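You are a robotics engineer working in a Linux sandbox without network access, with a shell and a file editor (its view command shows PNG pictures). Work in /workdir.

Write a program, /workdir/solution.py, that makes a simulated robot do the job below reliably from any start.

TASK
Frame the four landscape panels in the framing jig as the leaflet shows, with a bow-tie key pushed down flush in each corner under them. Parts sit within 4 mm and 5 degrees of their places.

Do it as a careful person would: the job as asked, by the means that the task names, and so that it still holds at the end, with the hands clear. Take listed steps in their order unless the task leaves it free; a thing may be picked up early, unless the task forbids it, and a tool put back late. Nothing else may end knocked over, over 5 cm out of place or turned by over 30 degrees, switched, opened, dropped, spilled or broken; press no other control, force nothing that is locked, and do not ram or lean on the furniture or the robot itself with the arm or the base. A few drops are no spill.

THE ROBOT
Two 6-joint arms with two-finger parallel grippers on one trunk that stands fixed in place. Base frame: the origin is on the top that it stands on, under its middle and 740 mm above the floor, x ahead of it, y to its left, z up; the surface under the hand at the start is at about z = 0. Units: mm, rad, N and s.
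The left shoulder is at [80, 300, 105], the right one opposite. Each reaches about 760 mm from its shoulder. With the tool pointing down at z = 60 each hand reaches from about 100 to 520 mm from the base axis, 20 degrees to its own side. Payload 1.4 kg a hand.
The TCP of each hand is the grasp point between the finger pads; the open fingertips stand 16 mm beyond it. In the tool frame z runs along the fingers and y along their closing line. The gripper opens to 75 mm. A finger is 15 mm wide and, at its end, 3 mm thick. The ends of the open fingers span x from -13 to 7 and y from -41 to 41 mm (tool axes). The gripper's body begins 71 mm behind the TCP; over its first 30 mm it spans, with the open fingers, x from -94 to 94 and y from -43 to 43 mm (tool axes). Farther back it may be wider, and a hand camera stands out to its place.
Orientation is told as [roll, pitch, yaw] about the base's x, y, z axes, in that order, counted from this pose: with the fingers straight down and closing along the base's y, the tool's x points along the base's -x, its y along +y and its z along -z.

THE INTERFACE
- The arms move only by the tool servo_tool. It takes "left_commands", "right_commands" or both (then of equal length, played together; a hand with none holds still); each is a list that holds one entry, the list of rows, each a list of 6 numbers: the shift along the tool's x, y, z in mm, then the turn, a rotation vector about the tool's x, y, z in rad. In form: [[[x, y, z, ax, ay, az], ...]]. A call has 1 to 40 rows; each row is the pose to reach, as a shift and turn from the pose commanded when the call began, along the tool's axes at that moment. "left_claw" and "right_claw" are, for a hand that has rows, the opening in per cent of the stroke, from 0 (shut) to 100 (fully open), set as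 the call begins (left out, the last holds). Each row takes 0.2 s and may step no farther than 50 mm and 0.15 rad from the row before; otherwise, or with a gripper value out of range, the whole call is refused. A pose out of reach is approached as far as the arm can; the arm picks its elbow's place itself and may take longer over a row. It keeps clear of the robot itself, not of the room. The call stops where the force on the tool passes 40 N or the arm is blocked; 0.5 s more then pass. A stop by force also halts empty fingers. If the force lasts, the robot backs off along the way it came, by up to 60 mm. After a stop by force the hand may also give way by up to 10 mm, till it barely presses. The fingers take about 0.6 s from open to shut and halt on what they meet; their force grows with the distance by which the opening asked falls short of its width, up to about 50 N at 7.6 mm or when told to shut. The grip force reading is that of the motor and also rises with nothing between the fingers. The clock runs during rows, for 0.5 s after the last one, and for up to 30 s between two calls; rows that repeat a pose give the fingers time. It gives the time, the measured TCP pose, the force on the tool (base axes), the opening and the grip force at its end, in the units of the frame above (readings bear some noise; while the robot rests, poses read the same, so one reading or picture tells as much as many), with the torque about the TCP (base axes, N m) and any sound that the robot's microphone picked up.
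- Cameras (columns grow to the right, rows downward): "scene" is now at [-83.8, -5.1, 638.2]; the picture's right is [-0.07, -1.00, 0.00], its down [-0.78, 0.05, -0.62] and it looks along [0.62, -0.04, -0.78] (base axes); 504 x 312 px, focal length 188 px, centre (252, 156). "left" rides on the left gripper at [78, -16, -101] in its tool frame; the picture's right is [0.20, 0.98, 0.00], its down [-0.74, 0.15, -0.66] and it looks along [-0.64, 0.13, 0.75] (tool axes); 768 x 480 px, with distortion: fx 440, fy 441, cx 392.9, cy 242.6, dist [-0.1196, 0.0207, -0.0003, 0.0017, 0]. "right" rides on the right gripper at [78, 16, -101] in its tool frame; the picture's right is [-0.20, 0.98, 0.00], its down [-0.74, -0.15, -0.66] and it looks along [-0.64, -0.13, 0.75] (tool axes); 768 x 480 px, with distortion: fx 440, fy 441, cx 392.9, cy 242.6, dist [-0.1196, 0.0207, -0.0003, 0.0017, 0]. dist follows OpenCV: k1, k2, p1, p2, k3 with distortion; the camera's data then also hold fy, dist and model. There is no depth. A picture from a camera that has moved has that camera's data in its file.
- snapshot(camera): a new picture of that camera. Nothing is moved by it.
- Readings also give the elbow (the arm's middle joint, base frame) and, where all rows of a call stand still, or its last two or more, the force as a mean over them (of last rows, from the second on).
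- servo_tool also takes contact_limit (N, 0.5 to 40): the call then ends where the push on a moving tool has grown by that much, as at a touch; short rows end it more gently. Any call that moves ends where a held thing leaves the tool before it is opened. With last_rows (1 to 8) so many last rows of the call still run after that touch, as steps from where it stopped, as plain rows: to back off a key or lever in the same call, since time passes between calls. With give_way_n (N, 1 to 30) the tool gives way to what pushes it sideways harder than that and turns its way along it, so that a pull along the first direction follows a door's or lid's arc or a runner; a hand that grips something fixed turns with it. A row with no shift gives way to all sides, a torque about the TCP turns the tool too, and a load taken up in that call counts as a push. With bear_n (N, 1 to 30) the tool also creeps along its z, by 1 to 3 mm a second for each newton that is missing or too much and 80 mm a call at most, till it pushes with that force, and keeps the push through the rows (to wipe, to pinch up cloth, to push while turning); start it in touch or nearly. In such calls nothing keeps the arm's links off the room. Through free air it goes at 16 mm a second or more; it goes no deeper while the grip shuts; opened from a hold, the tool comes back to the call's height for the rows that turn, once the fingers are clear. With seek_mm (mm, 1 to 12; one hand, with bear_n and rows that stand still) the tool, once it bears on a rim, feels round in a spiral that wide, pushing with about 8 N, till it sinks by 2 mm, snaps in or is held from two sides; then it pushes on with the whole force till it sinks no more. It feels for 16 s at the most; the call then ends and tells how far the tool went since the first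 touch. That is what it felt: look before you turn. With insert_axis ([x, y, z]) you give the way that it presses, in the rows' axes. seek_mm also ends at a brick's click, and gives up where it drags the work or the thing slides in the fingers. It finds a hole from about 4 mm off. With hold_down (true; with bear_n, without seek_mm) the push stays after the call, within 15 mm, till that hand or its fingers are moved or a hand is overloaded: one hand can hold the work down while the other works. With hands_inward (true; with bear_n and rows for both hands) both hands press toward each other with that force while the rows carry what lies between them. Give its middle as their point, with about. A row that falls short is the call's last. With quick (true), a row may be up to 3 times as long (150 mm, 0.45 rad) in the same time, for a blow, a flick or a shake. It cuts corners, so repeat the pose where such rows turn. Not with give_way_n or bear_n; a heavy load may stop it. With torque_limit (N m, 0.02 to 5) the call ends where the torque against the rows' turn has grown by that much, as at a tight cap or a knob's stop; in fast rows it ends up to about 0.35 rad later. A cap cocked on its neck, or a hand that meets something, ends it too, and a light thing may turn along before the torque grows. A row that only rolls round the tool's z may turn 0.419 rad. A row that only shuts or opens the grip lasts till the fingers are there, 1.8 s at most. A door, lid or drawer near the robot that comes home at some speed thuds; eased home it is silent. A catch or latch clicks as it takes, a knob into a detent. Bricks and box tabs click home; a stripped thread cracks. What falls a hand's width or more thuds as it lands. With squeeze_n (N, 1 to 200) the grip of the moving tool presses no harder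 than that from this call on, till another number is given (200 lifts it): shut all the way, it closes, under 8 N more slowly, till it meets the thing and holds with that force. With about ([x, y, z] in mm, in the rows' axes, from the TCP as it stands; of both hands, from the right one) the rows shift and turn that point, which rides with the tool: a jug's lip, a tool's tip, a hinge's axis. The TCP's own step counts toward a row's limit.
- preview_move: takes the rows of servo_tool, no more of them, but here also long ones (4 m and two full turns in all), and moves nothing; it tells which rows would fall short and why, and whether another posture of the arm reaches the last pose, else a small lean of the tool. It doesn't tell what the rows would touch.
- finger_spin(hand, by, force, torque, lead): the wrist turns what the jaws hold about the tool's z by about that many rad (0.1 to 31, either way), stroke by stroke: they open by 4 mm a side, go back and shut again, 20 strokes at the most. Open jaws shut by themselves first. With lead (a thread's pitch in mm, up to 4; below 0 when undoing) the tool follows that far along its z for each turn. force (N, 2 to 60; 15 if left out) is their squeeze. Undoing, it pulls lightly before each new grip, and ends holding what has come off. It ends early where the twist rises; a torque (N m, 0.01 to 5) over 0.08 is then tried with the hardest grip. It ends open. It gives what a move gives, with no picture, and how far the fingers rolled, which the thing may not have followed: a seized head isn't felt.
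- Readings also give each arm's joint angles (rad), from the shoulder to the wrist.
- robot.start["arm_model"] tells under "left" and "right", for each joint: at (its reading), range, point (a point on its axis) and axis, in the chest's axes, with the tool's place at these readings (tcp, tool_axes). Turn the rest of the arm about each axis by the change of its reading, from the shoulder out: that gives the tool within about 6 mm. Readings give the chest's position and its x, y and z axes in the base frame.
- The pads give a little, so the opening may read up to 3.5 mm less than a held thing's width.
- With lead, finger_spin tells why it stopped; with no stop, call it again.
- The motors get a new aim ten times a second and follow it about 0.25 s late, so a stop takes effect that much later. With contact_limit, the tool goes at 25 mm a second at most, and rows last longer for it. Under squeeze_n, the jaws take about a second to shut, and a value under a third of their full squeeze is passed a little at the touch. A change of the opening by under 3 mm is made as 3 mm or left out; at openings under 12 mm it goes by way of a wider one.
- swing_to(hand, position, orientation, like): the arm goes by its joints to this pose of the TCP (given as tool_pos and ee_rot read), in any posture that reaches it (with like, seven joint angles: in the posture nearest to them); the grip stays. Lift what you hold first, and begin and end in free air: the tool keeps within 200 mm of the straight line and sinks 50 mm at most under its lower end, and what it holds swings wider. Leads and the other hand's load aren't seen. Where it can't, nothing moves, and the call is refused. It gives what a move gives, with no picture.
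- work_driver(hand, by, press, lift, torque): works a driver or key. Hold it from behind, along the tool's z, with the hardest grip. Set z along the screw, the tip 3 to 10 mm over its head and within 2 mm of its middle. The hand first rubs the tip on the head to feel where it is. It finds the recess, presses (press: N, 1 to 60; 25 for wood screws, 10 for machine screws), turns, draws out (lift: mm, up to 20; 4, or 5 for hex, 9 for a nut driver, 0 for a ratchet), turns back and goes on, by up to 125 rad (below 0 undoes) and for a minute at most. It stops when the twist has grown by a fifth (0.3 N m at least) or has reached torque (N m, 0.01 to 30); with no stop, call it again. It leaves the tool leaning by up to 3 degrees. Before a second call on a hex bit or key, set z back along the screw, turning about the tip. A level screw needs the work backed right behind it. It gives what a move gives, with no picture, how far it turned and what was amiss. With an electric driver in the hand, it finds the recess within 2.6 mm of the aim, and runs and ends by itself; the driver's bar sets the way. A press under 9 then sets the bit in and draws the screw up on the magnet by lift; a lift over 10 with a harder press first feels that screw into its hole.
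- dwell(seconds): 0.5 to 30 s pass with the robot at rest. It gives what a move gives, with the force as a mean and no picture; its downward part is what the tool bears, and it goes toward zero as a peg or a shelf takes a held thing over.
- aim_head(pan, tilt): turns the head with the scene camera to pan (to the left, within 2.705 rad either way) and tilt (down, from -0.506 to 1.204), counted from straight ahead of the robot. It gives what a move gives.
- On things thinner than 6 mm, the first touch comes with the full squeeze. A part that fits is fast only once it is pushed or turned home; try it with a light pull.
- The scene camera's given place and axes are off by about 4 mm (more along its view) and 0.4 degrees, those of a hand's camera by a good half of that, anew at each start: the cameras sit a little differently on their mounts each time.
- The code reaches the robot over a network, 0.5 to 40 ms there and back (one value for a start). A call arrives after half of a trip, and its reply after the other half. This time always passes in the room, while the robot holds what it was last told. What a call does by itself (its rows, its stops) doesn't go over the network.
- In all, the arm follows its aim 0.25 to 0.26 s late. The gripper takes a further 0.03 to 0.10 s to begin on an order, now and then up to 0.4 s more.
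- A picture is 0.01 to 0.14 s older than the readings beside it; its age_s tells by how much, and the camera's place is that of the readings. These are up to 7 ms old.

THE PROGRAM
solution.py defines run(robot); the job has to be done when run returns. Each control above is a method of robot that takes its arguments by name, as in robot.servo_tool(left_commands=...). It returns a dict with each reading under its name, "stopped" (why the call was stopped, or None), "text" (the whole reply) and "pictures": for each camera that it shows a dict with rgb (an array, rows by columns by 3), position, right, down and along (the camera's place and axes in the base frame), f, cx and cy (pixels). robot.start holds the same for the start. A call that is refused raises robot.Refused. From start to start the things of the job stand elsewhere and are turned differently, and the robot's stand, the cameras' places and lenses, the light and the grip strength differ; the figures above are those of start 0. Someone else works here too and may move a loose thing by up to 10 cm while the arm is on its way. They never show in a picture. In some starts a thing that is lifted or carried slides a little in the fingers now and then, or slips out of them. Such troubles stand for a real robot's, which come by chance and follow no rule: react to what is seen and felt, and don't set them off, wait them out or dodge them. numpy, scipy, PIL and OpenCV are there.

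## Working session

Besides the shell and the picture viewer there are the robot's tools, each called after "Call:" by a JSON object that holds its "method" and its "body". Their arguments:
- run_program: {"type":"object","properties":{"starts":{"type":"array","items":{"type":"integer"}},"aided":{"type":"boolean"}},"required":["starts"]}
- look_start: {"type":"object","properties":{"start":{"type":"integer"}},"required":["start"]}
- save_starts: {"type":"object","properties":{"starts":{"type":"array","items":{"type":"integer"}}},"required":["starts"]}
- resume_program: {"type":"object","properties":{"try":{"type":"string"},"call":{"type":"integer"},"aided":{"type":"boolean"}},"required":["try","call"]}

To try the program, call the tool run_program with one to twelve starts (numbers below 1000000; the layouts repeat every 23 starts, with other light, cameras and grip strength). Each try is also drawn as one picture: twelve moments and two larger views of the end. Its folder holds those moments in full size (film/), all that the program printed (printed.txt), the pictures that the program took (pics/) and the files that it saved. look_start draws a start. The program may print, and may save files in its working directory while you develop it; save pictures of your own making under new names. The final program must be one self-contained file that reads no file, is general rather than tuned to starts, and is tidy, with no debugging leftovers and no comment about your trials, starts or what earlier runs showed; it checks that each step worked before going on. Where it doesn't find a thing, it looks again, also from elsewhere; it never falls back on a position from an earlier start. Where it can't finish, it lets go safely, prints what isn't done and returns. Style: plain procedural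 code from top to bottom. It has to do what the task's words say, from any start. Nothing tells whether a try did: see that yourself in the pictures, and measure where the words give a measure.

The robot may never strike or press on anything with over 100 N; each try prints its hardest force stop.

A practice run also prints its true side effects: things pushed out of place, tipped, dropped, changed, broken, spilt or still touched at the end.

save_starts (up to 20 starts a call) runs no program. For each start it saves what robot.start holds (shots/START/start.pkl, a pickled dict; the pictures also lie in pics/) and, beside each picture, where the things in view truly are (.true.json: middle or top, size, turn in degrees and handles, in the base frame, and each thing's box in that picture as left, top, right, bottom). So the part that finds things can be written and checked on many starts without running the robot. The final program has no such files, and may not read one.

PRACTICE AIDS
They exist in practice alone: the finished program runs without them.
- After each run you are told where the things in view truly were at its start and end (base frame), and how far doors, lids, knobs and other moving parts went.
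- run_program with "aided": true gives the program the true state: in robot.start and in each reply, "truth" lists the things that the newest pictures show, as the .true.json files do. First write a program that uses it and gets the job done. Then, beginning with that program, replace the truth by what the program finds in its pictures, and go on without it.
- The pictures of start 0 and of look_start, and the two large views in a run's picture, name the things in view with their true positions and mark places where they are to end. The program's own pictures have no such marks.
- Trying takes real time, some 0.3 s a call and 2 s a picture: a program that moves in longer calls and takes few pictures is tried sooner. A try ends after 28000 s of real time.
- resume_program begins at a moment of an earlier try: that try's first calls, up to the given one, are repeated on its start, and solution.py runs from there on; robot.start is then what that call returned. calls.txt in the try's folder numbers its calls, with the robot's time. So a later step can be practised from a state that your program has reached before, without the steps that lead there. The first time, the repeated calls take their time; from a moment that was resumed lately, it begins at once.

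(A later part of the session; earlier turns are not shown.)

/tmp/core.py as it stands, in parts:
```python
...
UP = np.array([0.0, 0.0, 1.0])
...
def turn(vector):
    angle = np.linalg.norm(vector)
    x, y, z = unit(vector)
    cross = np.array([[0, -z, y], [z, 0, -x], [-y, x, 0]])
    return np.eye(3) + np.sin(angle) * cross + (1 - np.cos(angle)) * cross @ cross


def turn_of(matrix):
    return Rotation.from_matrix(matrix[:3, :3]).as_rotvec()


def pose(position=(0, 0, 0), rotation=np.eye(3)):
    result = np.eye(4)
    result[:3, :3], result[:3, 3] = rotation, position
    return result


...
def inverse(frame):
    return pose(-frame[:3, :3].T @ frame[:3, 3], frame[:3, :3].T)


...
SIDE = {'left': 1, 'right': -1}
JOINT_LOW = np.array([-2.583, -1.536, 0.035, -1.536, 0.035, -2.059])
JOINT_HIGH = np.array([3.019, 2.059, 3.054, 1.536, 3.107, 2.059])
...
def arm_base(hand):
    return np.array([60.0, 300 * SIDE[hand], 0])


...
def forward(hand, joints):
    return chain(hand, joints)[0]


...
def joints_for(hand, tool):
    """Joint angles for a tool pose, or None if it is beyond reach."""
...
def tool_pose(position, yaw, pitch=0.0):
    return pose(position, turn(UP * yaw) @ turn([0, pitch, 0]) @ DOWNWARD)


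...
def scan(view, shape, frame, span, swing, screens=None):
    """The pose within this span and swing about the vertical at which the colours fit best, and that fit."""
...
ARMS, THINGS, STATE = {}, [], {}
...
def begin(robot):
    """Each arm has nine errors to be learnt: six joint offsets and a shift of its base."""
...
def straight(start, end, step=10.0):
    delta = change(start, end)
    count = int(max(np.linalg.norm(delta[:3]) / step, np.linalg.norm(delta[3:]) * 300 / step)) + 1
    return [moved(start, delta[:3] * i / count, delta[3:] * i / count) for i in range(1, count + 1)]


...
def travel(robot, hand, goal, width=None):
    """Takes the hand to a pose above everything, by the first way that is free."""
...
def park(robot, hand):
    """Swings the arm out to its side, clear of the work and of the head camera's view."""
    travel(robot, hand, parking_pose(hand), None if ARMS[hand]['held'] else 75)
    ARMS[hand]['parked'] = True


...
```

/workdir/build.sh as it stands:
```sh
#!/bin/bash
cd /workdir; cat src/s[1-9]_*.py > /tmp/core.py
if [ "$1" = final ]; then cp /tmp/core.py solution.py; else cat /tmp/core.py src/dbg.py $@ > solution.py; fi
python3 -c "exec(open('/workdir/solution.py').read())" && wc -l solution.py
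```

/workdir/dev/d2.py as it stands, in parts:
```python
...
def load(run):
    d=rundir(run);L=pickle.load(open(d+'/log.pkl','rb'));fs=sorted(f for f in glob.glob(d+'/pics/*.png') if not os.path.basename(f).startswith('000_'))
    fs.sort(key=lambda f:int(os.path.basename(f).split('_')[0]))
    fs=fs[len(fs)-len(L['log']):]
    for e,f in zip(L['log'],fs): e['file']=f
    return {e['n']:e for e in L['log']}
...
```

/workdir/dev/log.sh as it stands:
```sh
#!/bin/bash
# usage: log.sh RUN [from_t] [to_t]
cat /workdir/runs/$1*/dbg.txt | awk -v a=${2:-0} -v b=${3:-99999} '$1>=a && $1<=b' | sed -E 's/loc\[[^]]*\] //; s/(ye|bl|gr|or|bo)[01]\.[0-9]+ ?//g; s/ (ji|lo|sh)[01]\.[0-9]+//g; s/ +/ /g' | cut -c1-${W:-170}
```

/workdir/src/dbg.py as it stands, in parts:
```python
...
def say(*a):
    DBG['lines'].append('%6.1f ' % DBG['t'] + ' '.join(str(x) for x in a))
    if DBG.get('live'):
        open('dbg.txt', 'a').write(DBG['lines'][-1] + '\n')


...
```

```bash
cd /workdir; cat dev/mj.py; cat dev/t31.py; cat dev/zk2.py; cat src/s2_vis.py
```

```text
import sys,glob
from PIL import Image,ImageDraw
run,cols,scale=sys.argv[1],int(sys.argv[2]),float(sys.argv[3]);d=glob.glob(f'/workdir/runs/{run}*')[0]
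fs=sorted(glob.glob(d+'/dbg_*.jpg'));num=lambda f:int(f.split('_')[-1][:-4])
sel=[];crop=None
for a in sys.argv[4:]:
    if a.startswith('c'): crop=tuple(map(int,a[1:].split(',')))
    elif '-' in a: lo,hi=map(int,a.split('-'));sel+=[f for f in fs if lo<=num(f)<=hi]
    else: sel+=[f for f in fs if num(f)==int(a)]
fs=sel or fs
w,h=(768,480) if crop is None else (crop[2]-crop[0],crop[3]-crop[1]);w,h=int(w*scale),int(h*scale)
W=Image.new('RGB',(w*cols,h*((len(fs)+cols-1)//cols)))
for i,f in enumerate(fs):
    im=Image.open(f);im=(im.crop(crop) if crop else im).resize((w,h),Image.LANCZOS);ImageDraw.Draw(im).text((4,h-14),str(num(f)),fill=(0,255,0));W.paste(im,((i%cols)*w,(i//cols)*h))
W.save('/workdir/pics/m1.png')
exec(open('/workdir/dev/d2.py').read())
for a in sys.argv[1:]:
    run,ns=a.split(':');L=load(run)
    for n in map(int,ns.split(',')):
        e=L[n];thaw(e['state']);hand=e['camera'];arm=ARMS[hand]
        cj=joints_for(hand,arm['command'])
        print(run,n,hand,'J',np.degrees(arm['joints']).round(1),'cmd-J',np.degrees(cj-arm['joints']).round(1),'lag',np.degrees(arm['lag']).round(1),'res %.2f'%reserve(hand,tool_of(hand)),'tips',tips_of(tool_of(hand)).round(1),'w',arm['width'],'err',np.degrees(arm['errors'][:6]).round(1))
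exec(open('/workdir/dev/d2.py').read())
# zk2.py RUN:n[:x,y] ...  zoom on the key nearest to the tool (or to x,y) after replaying the look and review
ims=[];cache={}
for a in sys.argv[1:]:
    p=a.split(':');run,n=p[0],int(p[1])
    L=cache.setdefault(run,None) or load(run);cache[run]=L
    e=L[n];thaw(e['state']);hand=e['camera']
    view=hand_view(Fake(e),hand);update(view,hand)
    at=np.array([float(v) for v in p[2].split(',')]) if len(p)>2 else tool_of(hand)[:2,3]
    if len(p)>2: review(view)
    ks=[k for k in resting('key') if np.linalg.norm(k['pose'][:2,3]-at)<40]
    P=ks[0]['pose'] if ks else level(*at,5)
    print(a,P[:3,3],'tilt %.0f'%np.degrees(tilt_of(P)),'x-axis',P[:3,0],'agree %.2f merit %.2f'%(ks[0].get('agreement',0),ks[0]['merit']) if ks else 'none')
    v=dict(view,image=255*(view['image']/255)**.5)
    c=(project(view,apply(P,[[0,0,7.]]))[0][0]*4).astype(int);im=overlay(v,resting(),4)
    im=np.pad(im,((300,300),(300,300),(0,0)))[c[1]+110:c[1]+490,c[0]+110:c[0]+490]
    ims.append(im[::-1,::-1])
sheet(ims,cols=4)

# ---------------------------------------------------------------- pictures

def project(view, points):
    """Pixels and depths of base-frame points."""
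    local = (points - view['pose'][:3, 3].astype(points.dtype)) @ view['pose'][:3, :3].astype(points.dtype)
    depth = np.maximum(local[..., 2], 1)
    x, y = local[..., 0] / depth, local[..., 1] / depth
    k1, k2, p1, p2, _ = view['dist']
    r2 = np.minimum(x * x + y * y, 3)
    gain = 1 + r2 * (k1 + r2 * k2)
    x, y = x * gain + 2 * p1 * x * y + p2 * (r2 + 2 * x * x), y * gain + 2 * p2 * x * y + p1 * (r2 + 2 * y * y)
    return np.stack([view['fx'] * x + view['cx'], view['fy'] * y + view['cy']], -1), depth


def cell_of(view, pixels):
    """Flat pixel indices; whatever lies outside lands on the border, which is never open."""
    rows, columns = view['open'].shape
    pixels = (pixels + 0.5).astype(np.int32)
    return np.clip(pixels[..., 1], 0, rows - 1) * columns + np.clip(pixels[..., 0], 0, columns - 1)


def in_sight(view, points):
    return view['open'].ravel()[cell_of(view, project(view, points)[0])]


def sample(image, pixels):
    rows, columns = image.shape[:2]
    x, y = np.clip(pixels[..., 0], 0, columns - 1.01), np.clip(pixels[..., 1], 0, rows - 1.01)
    index = y.astype(int) * columns + x.astype(int)
    a, b = (x % 1)[..., None].astype(np.float32), (y % 1)[..., None].astype(np.float32)
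    flat = image.reshape(rows * columns, -1)
    top = flat[index] * (1 - a) + flat[index + 1] * a
    return top + (flat[index + columns] * (1 - a) + flat[index + columns + 1] * a - top) * b


def white_of(rgb):
    """The colour of the table, which is the brightest grey thing that fills much of a picture."""
    pixels = rgb[::4, ::4].reshape(-1, 3).astype(float)
    grey = pixels[np.ptp(np.log(pixels + 8), axis=1) < 0.3]
    return np.median(grey[grey.sum(1) >= np.percentile(grey.sum(1), 65)], axis=0)


def tone_of(rgb):
    logs = np.log(np.asarray(rgb, np.float32) + 10)
    return logs[..., 0] - logs[..., 1], logs[..., 2] - logs[..., 1], logs[..., 1]


def make_view(picture, camera_pose, white):
    image = ndimage.gaussian_filter(picture['rgb'].astype(np.float32), (0.6, 0.6, 0))
    opened = np.zeros(image.shape[:2], bool)
    opened[3:-3, 3:-3] = True
    return dict(image=image, tone=tone_of(image * (200 / white)), open=opened, maps={}, pose=camera_pose,
                fx=float(picture['f']), fy=float(picture.get('fy', picture['f'])), cx=float(picture['cx']),
                cy=float(picture['cy']), dist=[float(k) for k in picture.get('dist', [0] * 5)])


def given_pose(picture):
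    left, _, right = np.linalg.svd(np.array([picture['right'], picture['down'], picture['along']]).T)
    return pose(picture['position'], left @ right)


def cover(view, solids, margin):
    """Closes the parts of the picture that show these convex solids."""
    mask = Image.new('L', view['open'].shape[::-1])
    for solid in solids:
        pixels, depth = project(view, solid)
        if depth.min() > 15:
            outline = [tuple(p) for p in pixels[ConvexHull(pixels, qhull_options='QJ').vertices].tolist()]
            ImageDraw.Draw(mask).polygon(outline, fill=1)
    view['open'] = view['open'] & (ndimage.maximum_filter(np.array(mask), 2 * margin + 1) == 0)


def likeness(view, colour):
    """For every pixel, from 0 to 1, how much it looks like this colour in some light."""
    if colour not in view['maps']:
        red, blue, light = (seen - wanted for seen, wanted in zip(view['tone'], tone_of(colour)))
        hue = np.array(tone_of(colour)[:2])
        strength = np.linalg.norm(hue)
        a, b = hue / strength if strength > 0 else (1, 0)
        if colour == KEY_COLOUR:
            light = np.maximum(light, 0) * 0.8
        misfit = (((red * a + blue * b) / (0.11 + 0.3 * strength)) ** 2
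                  + ((blue * a - red * b) / (0.11 + 0.04 * strength)) ** 2 + (light / 0.6) ** 2)
        view['maps'][colour] = np.exp(-misfit / 2).ravel().astype(np.float32)
    return view['maps'][colour]


def colour_match(view, shape, frame, shifts, screens=None):
    """For each shift, how well the colours fit the shape there, and how much of it is in sight."""
    eye, count = view['pose'][:3, 3], len(shape['inside'])
    points = apply(frame, np.r_[shape['inside'], shape['around']])
    keep = np.r_[np.ones(count, bool), ~hidden(placed_planes(shape, frame), eye, 2 * points[count:] - eye, -1)]
    if screens is not None:
        keep &= ~hidden(screens, eye, points)
    cells = cell_of(view, project(view, (points[keep] + shifts[:, None]).astype(np.float32))[0])
    tints = np.r_[shape['inside_tint'], shape['around_tint']][keep]
    alike = np.zeros(cells.shape, np.float32)
    for i, colour in enumerate(shape['colours']):
        alike[:, tints == i] = likeness(view, colour)[cells[:, tints == i]]
    seen, inner = view['open'].ravel()[cells], keep[:count].sum()
    means = [(alike[:, part] * seen[:, part]).sum(1) / (seen[:, part].sum(1) + 6) for part in (slice(inner), slice(inner, None))]
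    return means[0] - 0.8 * means[1], seen[:, :inner].sum(1) / count


def grid(span, step):
    ticks = np.arange(-round(span / step), round(span / step) + 1) * step
    return np.array([(x, y, 0) for x in ticks for y in ticks], float)


def scan(view, shape, frame, span, swing, screens=None):
    """The pose within this span and swing about the vertical at which the colours fit best, and that fit."""
    size = np.ptp(shape['corners'], axis=0).max()
    for step, pull in ((span / 6, 0.04), (span / 18, 0.01)):
        shifts, found = grid(span, step), []
        turns = int(np.ceil(swing / min(0.3, 3.5 * step / size)))
        for yaw in np.linspace(-swing, swing, 2 * turns + 1):
            turned = moved(frame, twist=UP * yaw)
            match, share = colour_match(view, shape, turned, shifts, screens)
            merit = match * np.sqrt(np.minimum(share + 0.3, 1)) - pull * ((shifts ** 2).sum(1) / span ** 2 + (yaw / (swing + 0.1)) ** 2)
            best = merit.argmax()
            found.append((merit[best], match[best], moved(turned, shifts[best])))
        _, match, frame = max(found, key=lambda entry: entry[0])
        span, swing = step, swing / max(turns, 1)
    return frame, match


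def edge_points(view, edges, screens, spacing=4.0):
    """Points on the visible stretches of these base-frame edges, a few pixels apart, with their directions."""
    ends, depth = project(view, edges)
    lengths = np.linalg.norm(edges[:, 1] - edges[:, 0], axis=1)
    extent = np.where(depth.min(1) > 30, np.linalg.norm(ends[:, 1] - ends[:, 0], axis=1), 600)
    counts = np.minimum((extent - 3) / spacing, 6 + extent / (2.5 * spacing)).clip(0, 70).astype(int)
    index = np.repeat(np.arange(len(edges)), counts)
    share = (np.arange(len(index)) - np.repeat(np.cumsum(counts) - counts, counts) + 1) / (counts[index] + 1)
    span = edges[index, 1] - edges[index, 0]
    points, directions = edges[index, 0] + span * share[:, None], span / lengths[index, None]
    keep = in_sight(view, points) & (project(view, points)[1] > 30)
    keep[keep] = ~hidden(screens, view['pose'][:3, 3], points[keep])
    return points[keep], directions[keep]


def edge_frames(view, points, directions):
    """For points on edges: their pixels, the directions along and across, and the pixels moved across per mm."""
    pixels = project(view, points)[0]
    slopes = np.stack([(project(view, points + 0.1 * axis)[0] - pixels) / 0.1 for axis in np.eye(3)], -1)
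    along = np.einsum('nij,nj->ni', slopes, directions)
    along /= np.linalg.norm(along, axis=1, keepdims=True) + 1e-9
    across = along[:, ::-1] * [-1, 1]
    return pixels, along, across, np.einsum('ni,nij->nj', across, slopes)


def edge_offsets(view, points, directions, reach):
    """How far across each model edge the picture's edge lies, how clear it is, and the pixels per mm of motion."""
    pixels, along, across, slopes = edge_frames(view, points, directions)
    steps = np.arange(-reach - 1.4, reach + 1.41, 0.7)
    line = pixels[:, None] + steps[:, None] * across[:, None]
    profile = sum(sample(view['image'], line + side * along[:, None]) for side in (-1.5, 0, 1.5)) / 3
    slope = np.linalg.norm(profile[:, 2:] - profile[:, :-2], axis=2)
    clear = slope[:, 1:-1] * 8 / np.sqrt(profile[:, 2:-2].mean(2) + 10)
    peaks = (slope[:, 1:-1] >= slope[:, :-2]) & (slope[:, 1:-1] > slope[:, 2:]) & view['open'].ravel()[cell_of(view, line[:, 2:-2])]
    merit = peaks * (np.minimum(clear, 14) + 0.05 * clear) * np.exp(-(steps[2:-2] / reach) ** 2)
    row, best = np.arange(len(points)), merit.argmax(1)
    before, peak, after = (slope[row, best + i] for i in range(3))
    offsets = steps[best + 2] + 0.35 * np.clip((before - after) / np.minimum(before - 2 * peak + after, -1e-6), -1, 1)
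    return offsets, peaks[row, best] * np.clip((clear[row, best] - 2) / 7, 0, 1), slopes


def stack_planes(groups):
    most = max(group.shape[1] for group in groups)
    return np.concatenate([group[:, np.arange(most) % group.shape[1]] for group in groups])


def screens_for(thing, others):
    """The solids that can hide a thing. Loose parts are taken a little larger, so that touching edges are left out."""
    groups = [placed_planes(other['shape'], other['pose']) - [0, 0, 0, 0 if other['kind'] in SUPPORTS else 1.7]
              for other in others if other is not thing and other['kind'] != 'board']
    return stack_planes(groups + [np.array([[[0, 0, 0, 1.0]]])])


def visible_edges(view, thing, others):
    screens = stack_planes([placed_planes(thing['shape'], thing['pose']), screens_for(thing, others)])
    return edge_points(view, apply(thing['pose'], thing['shape']['edges']), screens)


def fit_edges(view, things, priors, covariance, others=(), reaches=(7, 5, 4, 3, 2, 2)):
    """Moves the camera and the things, as far as the covariance about their priors allows, until the edges agree."""
    stiffness = np.linalg.inv(covariance + 1e-10 * np.eye(len(covariance)))
    for count, reach in enumerate(reaches):
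        if count % 3 == 0:
            local = []
            for thing in things:
                points, directions = visible_edges(view, thing, others)
                local.append((apply(inverse(thing['pose']), points), directions @ thing['pose'][:3, :3]))
            owner = np.concatenate([np.full(len(points), i) for i, (points, _) in enumerate(local)])
        frames = [view['pose']] + [thing['pose'] for thing in things]
        points = np.vstack([apply(frame, own[0]) for frame, own in zip(frames[1:], local)])
        directions = np.vstack([own[1] @ frame[:3, :3].T for frame, own in zip(frames[1:], local)])
        offsets, clear, slopes = edge_offsets(view, points, directions, reach)
        design = np.zeros((len(points), len(frames), 6))
        for i, frame in enumerate(frames):
            mine = owner == i - 1 if i else slice(None)
            design[mine, i] = np.c_[slopes[mine], np.cross(points[mine] - frame[:3, 3], slopes[mine])] * (1 if i else -1)
        design = design.reshape(len(points), len(covariance))
        pull = stiffness @ np.concatenate([change(frame, prior) for frame, prior in zip(frames, priors)])
        misses = offsets
        for _ in range(4):
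            weights = clear / (1 + (misses / (0.25 * reach)) ** 2) ** 1.5
            information = (design.T * weights) @ design + stiffness
            step = np.linalg.solve(information, (design.T * weights) @ offsets + pull)
            misses = offsets - design @ step
        frames = [moved(frame, own[:3], own[3:]) for frame, own in zip(frames, step.reshape(-1, 6))]
        view['pose'] = frames[0]
        for thing, frame in zip(things, frames[1:]):
            thing['pose'] = frame
    for i, thing in enumerate(things):
        agree, own = (clear * (abs(misses) < 1))[owner == i], slopes[owner == i]
        bearing = abs(own @ thing['pose'][:3, :2]) / (np.linalg.norm(own, axis=1, keepdims=True) + 1e-9)
        thing['support'], thing['agreement'] = agree.sum(), agree.sum() / (len(agree) + 5)
        thing['weakest'] = ((agree @ bearing + 2) / (bearing.sum(0) + 3)).min()
    return np.linalg.inv(information)


def slip_of(view, thing, others, span):
    """The shift along the thing's own x and y at which it fits the picture clearly better; mostly there is none."""
    points, directions = visible_edges(view, thing, others)
    _, along, across, slopes = edge_frames(view, points, directions)
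    steps, slip = np.arange(-span, span + 0.1, 0.6), np.zeros(3)
    for axis in thing['pose'][:3, :2].T:
        bearing = abs(slopes @ axis) / (np.linalg.norm(slopes, axis=1) + 1e-9)
        keep, shifts = bearing > 0.2, steps[:, None] * axis + slip
        pixels = project(view, points[keep] + shifts[:, None])[0]
        sides = [sample(view['image'], pixels + side * way[keep]) for way in (across, along) for side in (1, -1)]
        contrast = np.linalg.norm(sides[0] - sides[1], axis=2) - np.linalg.norm(sides[2] - sides[3], axis=2)
        clear = np.clip((contrast * 6 / np.sqrt(sides[0].mean(2) + 10) - 2) / 9, 0, 1)
        weights = bearing[keep] * view['open'].ravel()[cell_of(view, pixels)]
        merit = (clear * weights).sum(1) / (weights.sum(1) + 6) - 0.03 * (steps / span) ** 2
        merit += colour_match(view, thing['shape'], thing['pose'], shifts, screens_for(thing, others))[0]
        if merit.max() > merit[abs(steps) < 1].max() + 0.08:
            slip = shifts[merit.argmax()]
    return slip


def fit_alone(view, thing, give, others=(), reaches=(7, 5, 4, 3, 2, 2)):
    """Fits one thing with the camera held still."""
    fit_edges(dict(view), [thing], [view['pose'], thing['pose']], np.diag(np.r_[np.zeros(6), give] ** 2), others, reaches)
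```

```bash
cd /workdir; W=200 dev/log.sh 028_start13 545 700 | grep -v ease | cut -c1-190; python3 dev/t31.py 028_start13:386,388,390 2>&1 | tail -3; sed -n '388,394p' runs/028_start13/calls.txt | cut -c1-250
```

```text
 545.9 look 321 r
 548.1 look 323 r
 551.1 look 326 r TRUE[0.0 0.9 -0.1 t0 y-1] | off[-0.1 0.4 0.1 -0.0 -0.0 0.0]
 551.1 DONE key 2 call 326
 551.1 PLAN key [405. 66.] left relay [110. 0.] pitch 17 cost 3.4 open 42
 566.1 look 329 l 
 566.1 DONE key 2 call 329
 566.1 PLAN key [ 286. -587.] right relay [135. 0.] pitch 123 cost 9.0 open 43.50275423445585
 578.8 look 332 r ke0.74
 582.6 look 335 r 
 582.6 PRINT the key part cannot be seen from close by
 584.1 PLAN key [ 285. -589.] right relay [110. 0.] pitch 123 cost 11.1 open 42.905413131893425
 586.6 look 338 r 
 586.6 DONE key 2 call 338
 586.6 PLAN key [ 266. -644.] right relay [110. 0.] pitch 116 cost 11.1 open 42.05415619279874
 591.6 look 340 r ke0.86
 597.9 look 344 r ke0.74
 600.6 look 346 r ke0.75
 606.9 look 350 r ke0.83
 609.9 look 353 r | held 0.75
 609.9 picked w 23.1 grip err [0.3 0.5 0.1 -0.7 0.0 0.0]
 615.6 look 355 r | held 0.81
 625.5 look 361 r ke0.79
 625.5 DONE key 2 call 361
 625.5 PLAN key [111. -1.] left relay [110. 0.] pitch 26 cost 3.5 open 42
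 643.6 look 365 l ke0.86
 650.1 look 369 l ke0.75
 656.4 look 373 l ke0.74
 659.4 look 376 l | held 0.68
 659.4 picked w 22.6 grip err [-0.3 0.6 -0.4 0.1 0.0 0.0]
 663.4 look 378 l | held 0.74
 670.7 look 383 l ke0.86
 670.7 DONE key 2 call 383
 670.7 PLAN key [111. 2.] right final [386. 12.] pitch 26 cost 0.3 open 42
 687.8 look 386 r 
 687.8 DONE key 2 call 386
 687.8 PRINT there is no way to move the key part as it seems to lie
 693.1 look 390 r 
 693.1 PRINT there is no way to move the key part as it seems to lie
 695.3 TEXT 391 stops so far: 1 / stopped in row 1 (right hand): the arm was blocked (arm near the robot's body); the commanded pose is now the measured one
 695.3 PRINT the right arm was stopped: stopped in row 1 (right hand): the arm was blocked (arm near the robot's body); the commanded pose is now the measured one
 696.0 TEXT 392 right hand out of reach, approached as far as the arm can: row 1 (row 1: the arm would meet the robot's body; short by 11.0 mm and 0.035 rad) / stops so far: 1
 696.0 PRINT the right arm fell short of a pose
 696.7 TEXT 393 right hand out of reach, approached as far as the arm can: row 1 (row 1: the arm would meet the robot's body; short by 12.0 mm and 0.052 rad) / stops so far: 1
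 696.7 PRINT the right arm fell short of a pose
 697.5 TEXT 394 right hand out of reach, approached as far as the arm can: row 1 (row 1: the arm would meet the robot's body; short by 12.0 mm and 0.052 rad) / stops so far: 1
 697.5 PRINT the right arm fell short of a pose
 698.2 TEXT 395 right hand out of reach, approached as far as the arm can: row 1 (row 1: the arm would meet the robot's body; short by 11.0 mm and 0.052 rad) / stops so far: 1
 698.2 PRINT the right arm fell short of a pose
 698.9 TEXT 396 right hand out of reach, approached as far as the arm can: row 1 (row 1: the arm would meet the robot's body; short by 12.0 mm and 0.052 rad) / stops so far: 1
 698.9 PRINT the right arm fell short of a pose
 699.6 TEXT 397 stops so far: 1
    e=L[n];thaw(e['state']);hand=e['camera'];arm=ARMS[hand]
      ~^^^
KeyError: 388
388 691.6 s servo_tool
389 693.1 s servo_tool
390 693.1 s snapshot
391 695.3 s servo_tool
392 696.0 s servo_tool
393 696.7 s servo_tool
394 697.5 s servo_tool
```

```bash
cd /workdir; python3 dev/mj.py 028_start13 4 0.45 329-390
```

```text
(no output)
```

View /workdir/pics/m1.png

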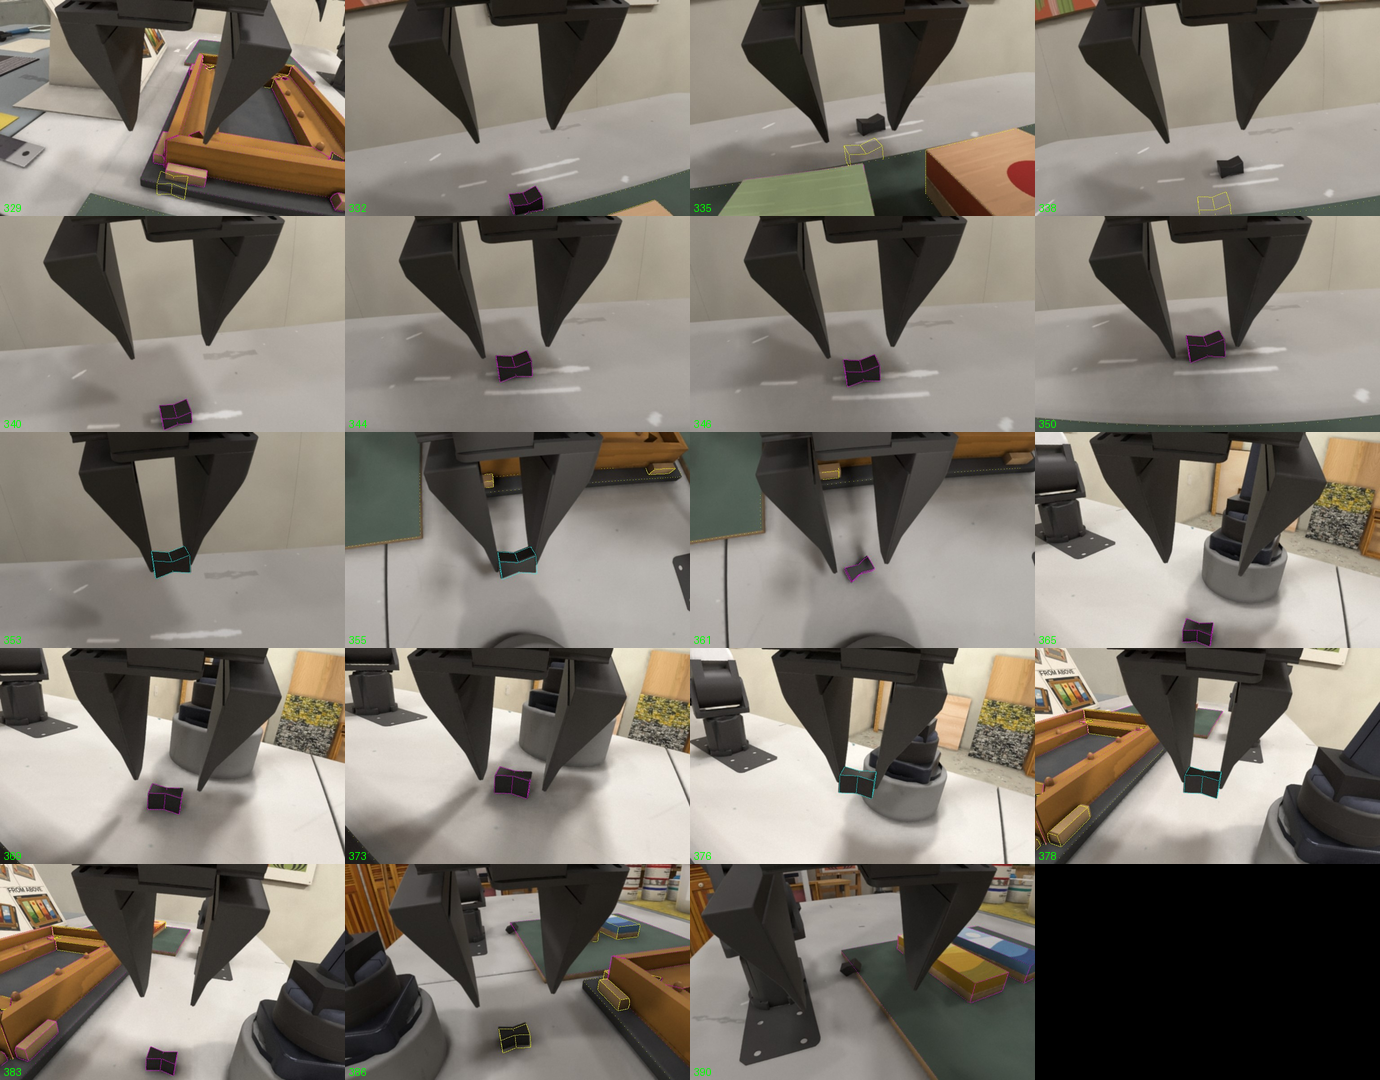

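```bash
cd /workdir; ls dev | tr '\n' ' '; grep -l preview dev/*.py; cat $(grep -l preview_move dev/*.py | tail -1); cat dev/d2.py | head -40; ls runs | tail -22 | tr '\n' ' '
```

```text
all14.sh base0.py c1.py c2.py d1.py d2.py e20.py e21.py e22.py e30.py e31.py ed.py ev.py exp1.py exp2.py exp3.py exp4.py f1.py f2.py fobs.pkl jigfit.pkl kin.py kin_test.py log.sh mj.py mock.py mont.py mv0.py railfit.pkl t1.py t10.py t11.py t12.py t13.py t14.py t15.py t16.py t17.py t18.py t2.py t20.py t21.py t3.py t30.py t31.py t32.py t33.py t34.py t35.py t36.py t37.py t38.py t4.py t5.py t6.py t7.py t8.py t9.py vis0.py x_collect.py x_creep.py zk.py zk2.py dev/e30.py
dev/e31.py

WATCHDOG = 500
def experiment(robot):
    begin(robot)
    for hand in SIDE:
        park(robot, hand)
    seed = int(abs(robot.start['left_tool_pos'][0] * 10 + robot.start['right_tool_pos'][2] * 1000))
    rng = np.random.default_rng(seed)
    out = []
    t0 = time.time()
    for hand in SIDE:
        side = SIDE[hand]
        travel(robot, hand, tool_pose([330, 200 * side, 150], -0.3 * side), 40)
        arm = ARMS[hand]
        t0 = time.time()
        n = 0
        while time.time() - t0 < 75:
            post = n % 3 == 0
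            az = -side * (rng.uniform(0.6, 1.5) if post else rng.uniform(-1.9, 1.3))
            z = rng.uniform(15, 150) if rng.random() < 0.5 else rng.uniform(15, 50)
            pitch = rng.uniform(-0.6, 0.7) if rng.random() < 0.5 else rng.uniform(-0.35, 0.15)
            yaw = az + rng.uniform(-2, 2)
            way = np.array([np.cos(az), np.sin(az), 0])
            if post:
                a = np.array([230, rng.uniform(-60, 200) * side, z]); b = np.array([-40, rng.uniform(-50, 150) * side, z])
                yaw = -side * 1.2 + rng.uniform(-1.9, 1.9)
            else:
                a = arm_base(hand) + 290 * way + z * UP; b = arm_base(hand) + 60 * way + z * UP
            A, B = tool_pose(a, yaw, pitch), tool_pose(b, yaw, pitch)
            if reserve(hand, A) < 0.05:
                continue
            steps = straight(A, B, 4)
            ok = [reserve(hand, s) > 0.03 for s in steps]
            k = ok.index(False) if False in ok else len(ok)
            if k < 5:
                continue
            B = steps[k - 1]
            j0, j1 = joints_for(hand, arm['command']), joints_for(hand, A)
            poses = [forward(hand, j) for j in np.linspace(j0, j1, 7)[1:]] + [B]
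            rows = [inverse(arm['command']) @ p for p in poses]
            try:
                r = robot.robot.preview_move(**{hand + '_commands': [[np.r_[s[:3, 3], turn_of(s)].tolist() for s in rows]]})
            except robot.Refused as e:
                say('refused', e); continue
            out.append((hand, A, B, r['text'])); n += 1
        # resync test
        tool = tool_of(hand)
        try:
            slide(robot, hand, tool_pose(arm_base(hand) + [70, 0, 90], 0, 0.1), 30)
        except Trouble as e:
            say(e)
        say('cmd-J', np.degrees(joints_for(hand, arm['command']) - arm['joints']).round(1))
        r = DBG['reply']
        arm['command'] = read_pose(r, hand)
        slide(robot, hand, moved(tool_of(hand), [60, 0, 30]), 30)
        r = DBG['reply']
        say('cmd-J', np.degrees(joints_for(hand, arm['command']) - arm['joints']).round(1))
        r2 = robot.swing_to(hand=hand, position=r[hand + '_tool_pos'], orientation=r[hand + '_ee_rot'], like=r[hand + '_joint angles'])
        say('swing', r2['text'][:300])
        note_reading(r2)
        arm['command'] = read_pose(r, hand)
        say('cmd-J', np.degrees(joints_for(hand, arm['command']) - arm['joints']).round(1))
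        for k in range(2):
            goal = tool_pose([350, (50 + 400 * k) * side, 150], 0)
            arm['lag'][:] = 0
            settle(robot, hand, goal, 0.1, 1)
            say('after settle cmd-J', np.degrees(joints_for(hand, arm['command']) - arm['joints']).round(1))
        park(robot, hand)
    pickle.dump(out, open('scan.pkl', 'wb'))
    say(len(out))
import json,sys,glob,os
exec(open('/tmp/core.py').read());exec(open('/workdir/src/dbg.py').read())
def true_things(tr):
    out=[]
    for t in tr:
        k=KIND.get(t['name'].split()[0])
        if k and 'leaflet' not in t['name'] and ('board' in t['name'] or k!='board'):
            T=level(*t['centre'],np.radians(t['yaw']))@pose([0,0,-t['size'][2]/2]);out.append(dict(kind=k,shape=SHAPES[k],pose=T,tilt=t.get('tilt',0)))
    return out
def sheet(ims,out='/workdir/pics/m1.png',cols=3,scale=1.):
    h,w=ims[0].shape[:2];w=int(w*scale);h=int(h*scale)
    W=Image.new('RGB',(w*cols,h*((len(ims)+cols-1)//cols)))
    for i,im in enumerate(ims): W.paste(Image.fromarray(np.ascontiguousarray(im)).resize((w,h),Image.LANCZOS),((i%cols)*w,(i//cols)*h))
    W.save(out)
def rundir(run): return glob.glob(f'/workdir/runs/{run}*')[0]
def load(run):
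    d=rundir(run);L=pickle.load(open(d+'/log.pkl','rb'));fs=sorted(f for f in glob.glob(d+'/pics/*.png') if not os.path.basename(f).startswith('000_'))
    fs.sort(key=lambda f:int(os.path.basename(f).split('_')[0]))
    fs=fs[len(fs)-len(L['log']):]
    for e,f in zip(L['log'],fs): e['file']=f
    return {e['n']:e for e in L['log']}
def pic_of(e): return dict(e['pic'],rgb=np.array(Image.open(e['file']).convert('RGB')))
class Fake:
    def __init__(s,e): s.e=e
    def snapshot(s,camera): return dict(pictures={camera:pic_of(s.e)})
025_start54 025_start55 025_start56 025_start58 025_start59 025_start67 026_start53 027_start1 027_start2 027_start3 028_start0 028_start10 028_start11 028_start12 028_start13 028_start19 028_start21 028_start3 028_start6 028_start7 028_start8 028_start9 
```

```bash
cd /workdir; cat > dev/e32.py <<'EOF'

WATCHDOG = 900
def experiment(robot):
    begin(robot)
    for hand in SIDE:
        park(robot, hand)
    seed = int(abs(robot.start['left_tool_pos'][0] * 10 + robot.start['right_tool_pos'][2] * 1000))
    rng = np.random.default_rng(seed)
    out = []
    width = [20, 40, 75][seed % 3]
    def limits(hand, tool):
        j = joints_for(hand, tool)
        return -1 if j is None else min((j - JOINT_LOW).min(), (JOINT_HIGH - j).min(), (j[2] - 0.40) / 2)
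    for hand in SIDE:
        side = SIDE[hand]
        travel(robot, hand, tool_pose([330, 100 * side, 150], -0.5 * side), width)
        arm = ARMS[hand]
        t0 = time.time()
        n = 0
        while time.time() - t0 < 110:
            mode = n % 3
            z = rng.uniform(10, 130) if rng.random() < 0.5 else rng.uniform(10, 40)
            roll = rng.uniform(-0.4, 0.4) * (rng.random() < 0.5)
            if mode == 0:
                az = rng.uniform(-1.2, 1.2)
                way = np.array([np.cos(az), np.sin(az), 0])
                a = arm_base(hand) + 220 * way + z * UP; b = arm_base(hand) + 40 * way + z * UP
                yaw, pitch = az + rng.uniform(-2, 2), rng.uniform(-0.3, 0.8)
            elif mode == 1:
                y = rng.uniform(-60, 220) * -side
                a = np.array([260, y, z]); b = np.array([0, y + rng.uniform(-40, 40), z])
                yaw, pitch = -side * 1.3 + rng.uniform(-1.9, 1.9), rng.uniform(-0.7, 0.7)
            else:
                y = rng.uniform(180, 330) * -side
                a = np.array([215, y - 25 * np.sign(y), z]); b = np.array([60, y, z])
                yaw, pitch = -side * 1.5 + rng.uniform(-0.9, 0.9), rng.uniform(-0.8, -0.2)
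            A, B = (tool_pose(p, yaw, pitch) @ pose(rotation=turn([roll, 0, 0])) for p in (a, b))
            steps = straight(A, B, 4)
            ok = [limits(hand, s) > 0.02 for s in [A] + steps]
            k = ok.index(False) - 1 if False in ok else len(steps)
            if k < 12:
                continue
            B = steps[k - 1]
            j0, j1 = joints_for(hand, arm['command']), joints_for(hand, A)
            poses = [forward(hand, j) for j in np.linspace(j0, j1, 5)[1:]] + [B]
            rows = [inverse(arm['command']) @ p for p in poses]
            try:
                r = robot.robot.preview_move(**{hand + '_commands': [[np.r_[s[:3, 3], turn_of(s)].tolist() for s in rows]]})
            except robot.Refused as e:
                say('refused', e); continue
            out.append((hand, A, B, r['text'], mode, width, ARMS['left' if hand == 'right' else 'right']['joints'])); n += 1
        park(robot, hand)
    pickle.dump(out, open('scan.pkl', 'wb'))
    say(len(out), {k: v for k, v in r.items()})
EOF
./build.sh dev/e32.py; grep -l scan.pkl dev/*.py; cat $(grep -l 'scan.pkl' dev/*.py | grep -v e3 | tail -1)
```

```text
2112 solution.py
dev/e31.py
dev/e32.py
dev/t32.py
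dev/t33.py
import pickle,re
exec(open('/tmp/core.py').read())
from scipy.optimize import least_squares
np.set_printoptions(precision=1,suppress=True,linewidth=200)
o=sum((pickle.load(open(f'runs/027_start{s}/scan.pkl','rb')) for s in (1,2,3)),[])
for h in SIDE:
    bad=np.array([np.degrees(joints_for(h,A)) for k,A,B,t in o if k==h and 'joint 6' in t]);ok=np.array([np.degrees(joints_for(h,A)) for k,A,B,t in o if k==h and 'joint 6' not in t])
    print(h,'bad j6',np.sort(bad[:,5])[::5],'ok range',ok[:,5].min(),ok[:,5].max());print(bad[np.argsort(bad[:,5])[:4]])
print([ (j['range']) for j in pickle.load(open('shots/1/start.pkl','rb'))['arm_model']['left']['joints']] if 0 else str(pickle.load(open('shots/1/start.pkl','rb'))['arm_model']['left'])[-700:])
D,free=pickle.load(open('/tmp/bound.pkl','rb'))
# mirror everything to the left arm, in the frame that turns with joint 1
M=np.diag([1,-1,1,1.])
def local(h,P):
    w=wrist_of(P)-arm_base(h);Q=level(0,0,0,-np.arctan2(w[1],w[0]))@pose(-arm_base(h))@P
    return Q if h=='left' else M@Q@M
sel=[(h,P) for h,P,p in D if not p and P[0,3]>0 and np.hypot(*P[:2,3])>190]
Q=np.array([local(h,P) for h,P in sel]);print(len(Q))
F=np.array([local(h,P) for h,P in free])
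def f(x,Q):
    S=x[:4*K].reshape(K,4);B=x[4*K:].reshape(-1,4)
    c=np.einsum('nij,kj->nki',Q[:,:3,:3],S[:,:3])+Q[:,None,:3,3]
    d=c[:,:,None]-B[None,None,:,:3];d[...,2]=np.maximum(d[...,2],0)
    return (np.linalg.norm(d,axis=3)-S[None,:,None,3]-B[None,None,:,3]).reshape(len(Q),-1).min(1)
for S,B in [([[0,0,0,20],[-60,0,-80,40],[70,-16,-100,30]],[[0,0,120,50]]),([[0,0,0,20],[-60,20,-80,30],[-60,-20,-80,30],[70,-16,-100,30]],[[0,0,80,50],[20,20,120,30]]),([[0,0,0,20],[-30,0,-40,25],[-60,20,-80,30],[-60,-20,-80,30],[70,-16,-100,30]],[[0,0,80,50],[20,20,120,30]])]:
    K=len(S);x0=np.r_[np.ravel(S),np.ravel(B)].astype(float)
    r=least_squares(lambda x:np.r_[f(x,Q),np.minimum(f(x,F),0),(x-x0)*.05],x0,loss='soft_l1',f_scale=3)
    print(r.x.reshape(-1,4).round().tolist(),np.percentile(f(r.x,Q),[0,1,5,25,50,75,95,99,100]))
```

Call:
{"method": "run_program", "body": {"starts": [1,2,3,4], "aided": true}}

```text
start 1: the program ran to its end; ended at 59 s after 1875 calls; force stops 0; side effects: none; picture: runs/029_start1/film.png
truly, at the start (base frame, mm): framing jig middle [315.0, -150.0, 13.0], turned -90.0 degrees; long frame rail middle [322.0, 90.0, 27.0], turned 4.0 degrees; short frame rail middle [425.0, 276.0, 27.0], turned 94.0 degrees; bow-tie key middle [194.0, 175.0, 16.0], turned -96.0 degrees; bow-tie key middle [200.0, 304.0, 16.0], turned 65.0 degrees; long frame rail middle [317.0, -368.0, 27.0], turned 180.0 degrees; short frame rail middle [452.0, -562.0, 27.0], turned 86.0 degrees; bow-tie key middle [199.0, -488.0, 16.0], turned -25.0 degrees; bow-tie key middle [146.0, -533.0, 7.0], turned -74.0 degrees; green landscape panel middle [352.0, -513.0, 21.0], turned 177.0 degrees; yellow landscape panel middle [256.0, 272.0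, 21.0], turned -178.0 degrees; orange landscape panel middle [269.0, -512.0, 21.0], turned -179.0 degrees; blue landscape panel middle [347.0, 236.0, 21.0], turned 7.0 degrees; moulding board middle [314.0, 204.0, 5.0], turned -86.0 degrees; framing leaflet middle [621.0, -277.0, 133.0], turned -90.0 degrees; picture board middle [317.0, -482.0, 5.0], turned -90.0 degrees
truly, at the end (base frame, mm): framing jig middle [315.0, -150.0, 13.0], turned -90.0 degrees; long frame rail middle [322.0, 90.0, 27.0], turned 4.0 degrees; short frame rail middle [425.0, 276.0, 27.0], turned 94.0 degrees; bow-tie key middle [194.0, 175.0, 16.0], turned -96.0 degrees; bow-tie key middle [200.0, 304.0, 16.0], turned 65.0 degrees; long frame rail middle [317.0, -368.0, 27.0], turned 180.0 degrees; short frame rail middle [452.0, -562.0, 27.0], turned 86.0 degrees; bow-tie key middle [199.0, -488.0, 16.0], turned -25.0 degrees; green landscape panel middle [352.0, -513.0, 21.0], turned 177.0 degrees; yellow landscape panel middle [256.0, 272.0, 21.0], turned -178.0 degrees; orange landscape panel middle [269.0, -512.0, 21.0], turned -179.0 degrees; blue landscape panel middle [347.0, 236.0, 21.0], turned 7.0 degrees; picture board middle [317.0, -482.0, 5.0], turned -90.0 degrees
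sim 59 s, real 246 s, calls 6

start 2: the program ran to its end; ended at 73 s after 1742 calls; force stops 0; side effects: none; picture: runs/029_start2/film.png
truly, at the start (base frame, mm): framing jig middle [315.0, -100.0, 13.0], turned -90.0 degrees; long frame rail middle [320.0, 138.0, 27.0], turned 5.0 degrees; short frame rail middle [423.0, 302.0, 27.0], turned 95.0 degrees; bow-tie key middle [173.0, 185.0, 16.0], turned -13.0 degrees; long frame rail middle [319.0, -325.0, 27.0], turned -178.0 degrees; short frame rail middle [442.0, -474.0, 27.0], turned 92.0 degrees; bow-tie key middle [274.0, -614.0, 7.0], turned -48.0 degrees; bow-tie key middle [173.0, -558.0, 16.0], turned 80.0 degrees; green landscape panel middle [359.0, -467.0, 21.0], turned 179.0 degrees; yellow landscape panel middle [259.0, 277.0, 21.0], turned 4.0 degrees; orange landscape panel middle [276.0, -470.0, 21.0], turned -177.0 degrees; blue landscape panel middle [342.0, 284.0, 21.0], turned 8.0 degrees; moulding board middle [309.0, 251.0, 5.0], turned -85.0 degrees; picture board middle [323.0, -439.0, 5.0], turned -88.0 degrees; framing leaflet middle [614.0, -243.0, 133.0], turned -88.0 degrees; paint pail middle [778.0, 357.0, 88.0], turned 12.0 degrees
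truly, at the end (base frame, mm): framing jig middle [315.0, -100.0, 13.0], turned -90.0 degrees; long frame rail middle [320.0, 138.0, 27.0], turned 5.0 degrees; short frame rail middle [423.0, 302.0, 27.0], turned 95.0 degrees; bow-tie key middle [173.0, 185.0, 16.0], turned -13.0 degrees; bow-tie key middle [163.0, 357.0, 16.0], turned 73.0 degrees; long frame rail middle [319.0, -325.0, 27.0], turned -178.0 degrees; short frame rail middle [442.0, -474.0, 27.0], turned 92.0 degrees; bow-tie key middle [274.0, -614.0, 7.0], turned -48.0 degrees; green landscape panel middle [359.0, -467.0, 21.0], turned 179.0 degrees; yellow landscape panel middle [259.0, 277.0, 21.0], turned 4.0 degrees; orange landscape panel middle [276.0, -470.0, 21.0], turned -177.0 degrees; blue landscape panel middle [342.0, 284.0, 21.0], turned 8.0 degrees; picture board middle [323.0, -439.0, 5.0], turned -88.0 degrees
sim 72 s, real 246 s, calls 6

start 3: the program ran to its end; ended at 84 s after 1660 calls; force stops 0; side effects: none; picture: runs/029_start3/film.png
truly, at the start (base frame, mm): framing jig middle [315.0, -150.0, 13.0], turned -90.0 degrees; long frame rail middle [315.0, 66.0, 27.0], turned 0.0 degrees; short frame rail middle [433.0, 220.0, 27.0], turned 90.0 degrees; bow-tie key middle [124.0, -29.0, 7.0], turned 63.0 degrees; bow-tie key middle [254.0, 356.0, 7.0], turned 0.0 degrees; long frame rail middle [315.0, -366.0, 27.0], turned 180.0 degrees; short frame rail middle [444.0, -585.0, 27.0], turned 79.0 degrees; bow-tie key middle [316.0, -615.0, 16.0], turned 42.0 degrees; bow-tie key middle [166.0, -590.0, 16.0], turned 126.0 degrees; green landscape panel middle [350.0, -510.0, 21.0], turned 177.0 degrees; yellow landscape panel middle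 [267.0, 210.0, 21.0], turned -1.0 degrees; orange landscape panel middle [222.0, -480.0, 21.0], turned -41.0 degrees; blue landscape panel middle [350.0, 210.0, 21.0], turned 3.0 degrees; moulding board middle [315.0, 180.0, 5.0], turned -90.0 degrees; framing leaflet middle [613.0, -330.0, 133.0], turned -87.0 degrees; picture board middle [315.0, -480.0, 5.0], turned -90.0 degrees
truly, at the end (base frame, mm): framing jig middle [315.0, -150.0, 13.0], turned -90.0 degrees; long frame rail middle [315.0, 66.0, 27.0], turned 0.0 degrees; short frame rail middle [433.0, 220.0, 27.0], turned 90.0 degrees; bow-tie key middle [124.0, -29.0, 7.0], turned 63.0 degrees; bow-tie key middle [254.0, 356.0, 7.0], turned 0.0 degrees; long frame rail middle [315.0, -366.0, 27.0], turned 180.0 degrees; short frame rail middle [444.0, -585.0, 27.0], turned 79.0 degrees; bow-tie key middle [316.0, -615.0, 16.0], turned 42.0 degrees; green landscape panel middle [350.0, -510.0, 21.0], turned 177.0 degrees; yellow landscape panel middle [267.0, 210.0, 21.0], turned -1.0 degrees; orange landscape panel middle [222.0, -480.0, 21.0], turned -41.0 degrees; blue landscape panel middle [350.0, 210.0, 21.0], turned 3.0 degrees; picture board middle [315.0, -480.0, 5.0], turned -90.0 degrees
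sim 84 s, real 247 s, calls 6

start 4: the program ran to its end; ended at 55 s after 1889 calls; force stops 0; side effects: none; picture: runs/029_start4/film.png
truly, at the start (base frame, mm): framing jig middle [315.0, -150.0, 13.0], turned -90.0 degrees; long frame rail middle [305.0, 82.0, 27.0], turned 3.0 degrees; short frame rail middle [414.0, 242.0, 27.0], turned 93.0 degrees; bow-tie key middle [100.0, -14.0, 7.0], turned -168.0 degrees; bow-tie key middle [180.0, 328.0, 16.0], turned 59.0 degrees; long frame rail middle [319.0, -364.0, 27.0], turned 179.0 degrees; short frame rail middle [433.0, -521.0, 27.0], turned 89.0 degrees; bow-tie key middle [167.0, -438.0, 16.0], turned 103.0 degrees; bow-tie key middle [114.0, -577.0, 7.0], turned 33.0 degrees; green landscape panel middle [350.0, -509.0, 21.0], turned 176.0 degrees; yellow landscape panel middle [249.0, 223.0, 21.0], turned 2.0 degrees; orange landscape panel middle [267.0, -507.0, 21.0], turned 180.0 degrees; blue landscape panel middle [332.0, 228.0, 21.0], turned 6.0 degrees; moulding board middle [299.0, 196.0, 5.0], turned -87.0 degrees; picture board middle [316.0, -478.0, 5.0], turned -91.0 degrees; paint pail lid middle [778.0, 307.0, 171.0], turned 12.0 degrees
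truly, at the end (base frame, mm): framing jig middle [315.0, -150.0, 13.0], turned -90.0 degrees; long frame rail middle [305.0, 82.0, 27.0], turned 3.0 degrees; short frame rail middle [414.0, 242.0, 27.0], turned 93.0 degrees; bow-tie key middle [100.0, -14.0, 7.0], turned -168.0 degrees; bow-tie key middle [180.0, 328.0, 16.0], turned 59.0 degrees; long frame rail middle [319.0, -364.0, 27.0], turned 179.0 degrees; short frame rail middle [433.0, -521.0, 27.0], turned 89.0 degrees; bow-tie key middle [167.0, -438.0, 16.0], turned 103.0 degrees; green landscape panel middle [350.0, -509.0, 21.0], turned 176.0 degrees; yellow landscape panel middle [249.0, 223.0, 21.0], turned 2.0 degrees; orange landscape panel middle [267.0, -507.0, 21.0], turned 180.0 degrees; blue landscape panel middle [332.0, 228.0, 21.0], turned 6.0 degrees; picture board middle [316.0, -478.0, 5.0], turned -91.0 degrees
sim 55 s, real 245 s, calls 6
```

```bash
cd /workdir; cat > dev/t39.py <<'EOF'
import pickle,re,collections
exec(open('/tmp/core.py').read())
o=sum((pickle.load(open(f'runs/029_start{s}/scan.pkl','rb')) for s in (1,2,3,4)),[])
print(len(o), collections.Counter(e[5] for e in o))
c=collections.Counter(re.sub(r'[\d.]+','N',e[3])[:230] for e in o)
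for k,v in c.most_common(9): print(v,k)
print([e[3] for e in o if 'other arm' in e[3]][0])
EOF
python3 dev/t39.py
```

```text
7142 Counter({40: 7142})
2767 left hand would fall short: row N (row N: the arm would meet the robot's body; short by N mm and N rad; no clear posture reaches the last pose from here)
2506 right hand would fall short: row N (row N: the arm would meet the robot's body; short by N mm and N rad; no clear posture reaches the last pose from here)
868 every row is in reach
155 left hand would fall short: row N (row N: the arm would meet the other arm; short by N mm and N rad; no clear posture reaches the last pose from here)
155 right hand would fall short: row N (row N: the arm would meet the other arm; short by N mm and N rad; no clear posture reaches the last pose from here)
75 right hand would fall short: row N (row N: the arm would meet the robot's body; short by N mm and N rad; another posture of the arm reaches the last pose)
70 left hand would fall short: row N (row N: the arm would meet the robot's body; short by N mm and N rad; no clear posture reaches the last pose from here; it does with the tool turned by [-N, N, -N] rad about the base axes)
63 left hand would fall short: row N (row N: the arm would meet the robot's body; short by N mm and N rad; no clear posture reaches the last pose from here; it does with the tool turned by [N, N, -N] rad about the base axes)
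62 right hand would fall short: row N (row N: the arm would meet the robot's body; short by N mm and N rad; no clear posture reaches the last pose from here; it does with the tool turned by [N, N, N] rad about the base axes)
left hand would fall short: row 5 (row 5: the arm would meet the other arm; short by 102.0 mm and 0.0 rad; no clear posture reaches the last pose from here)
```

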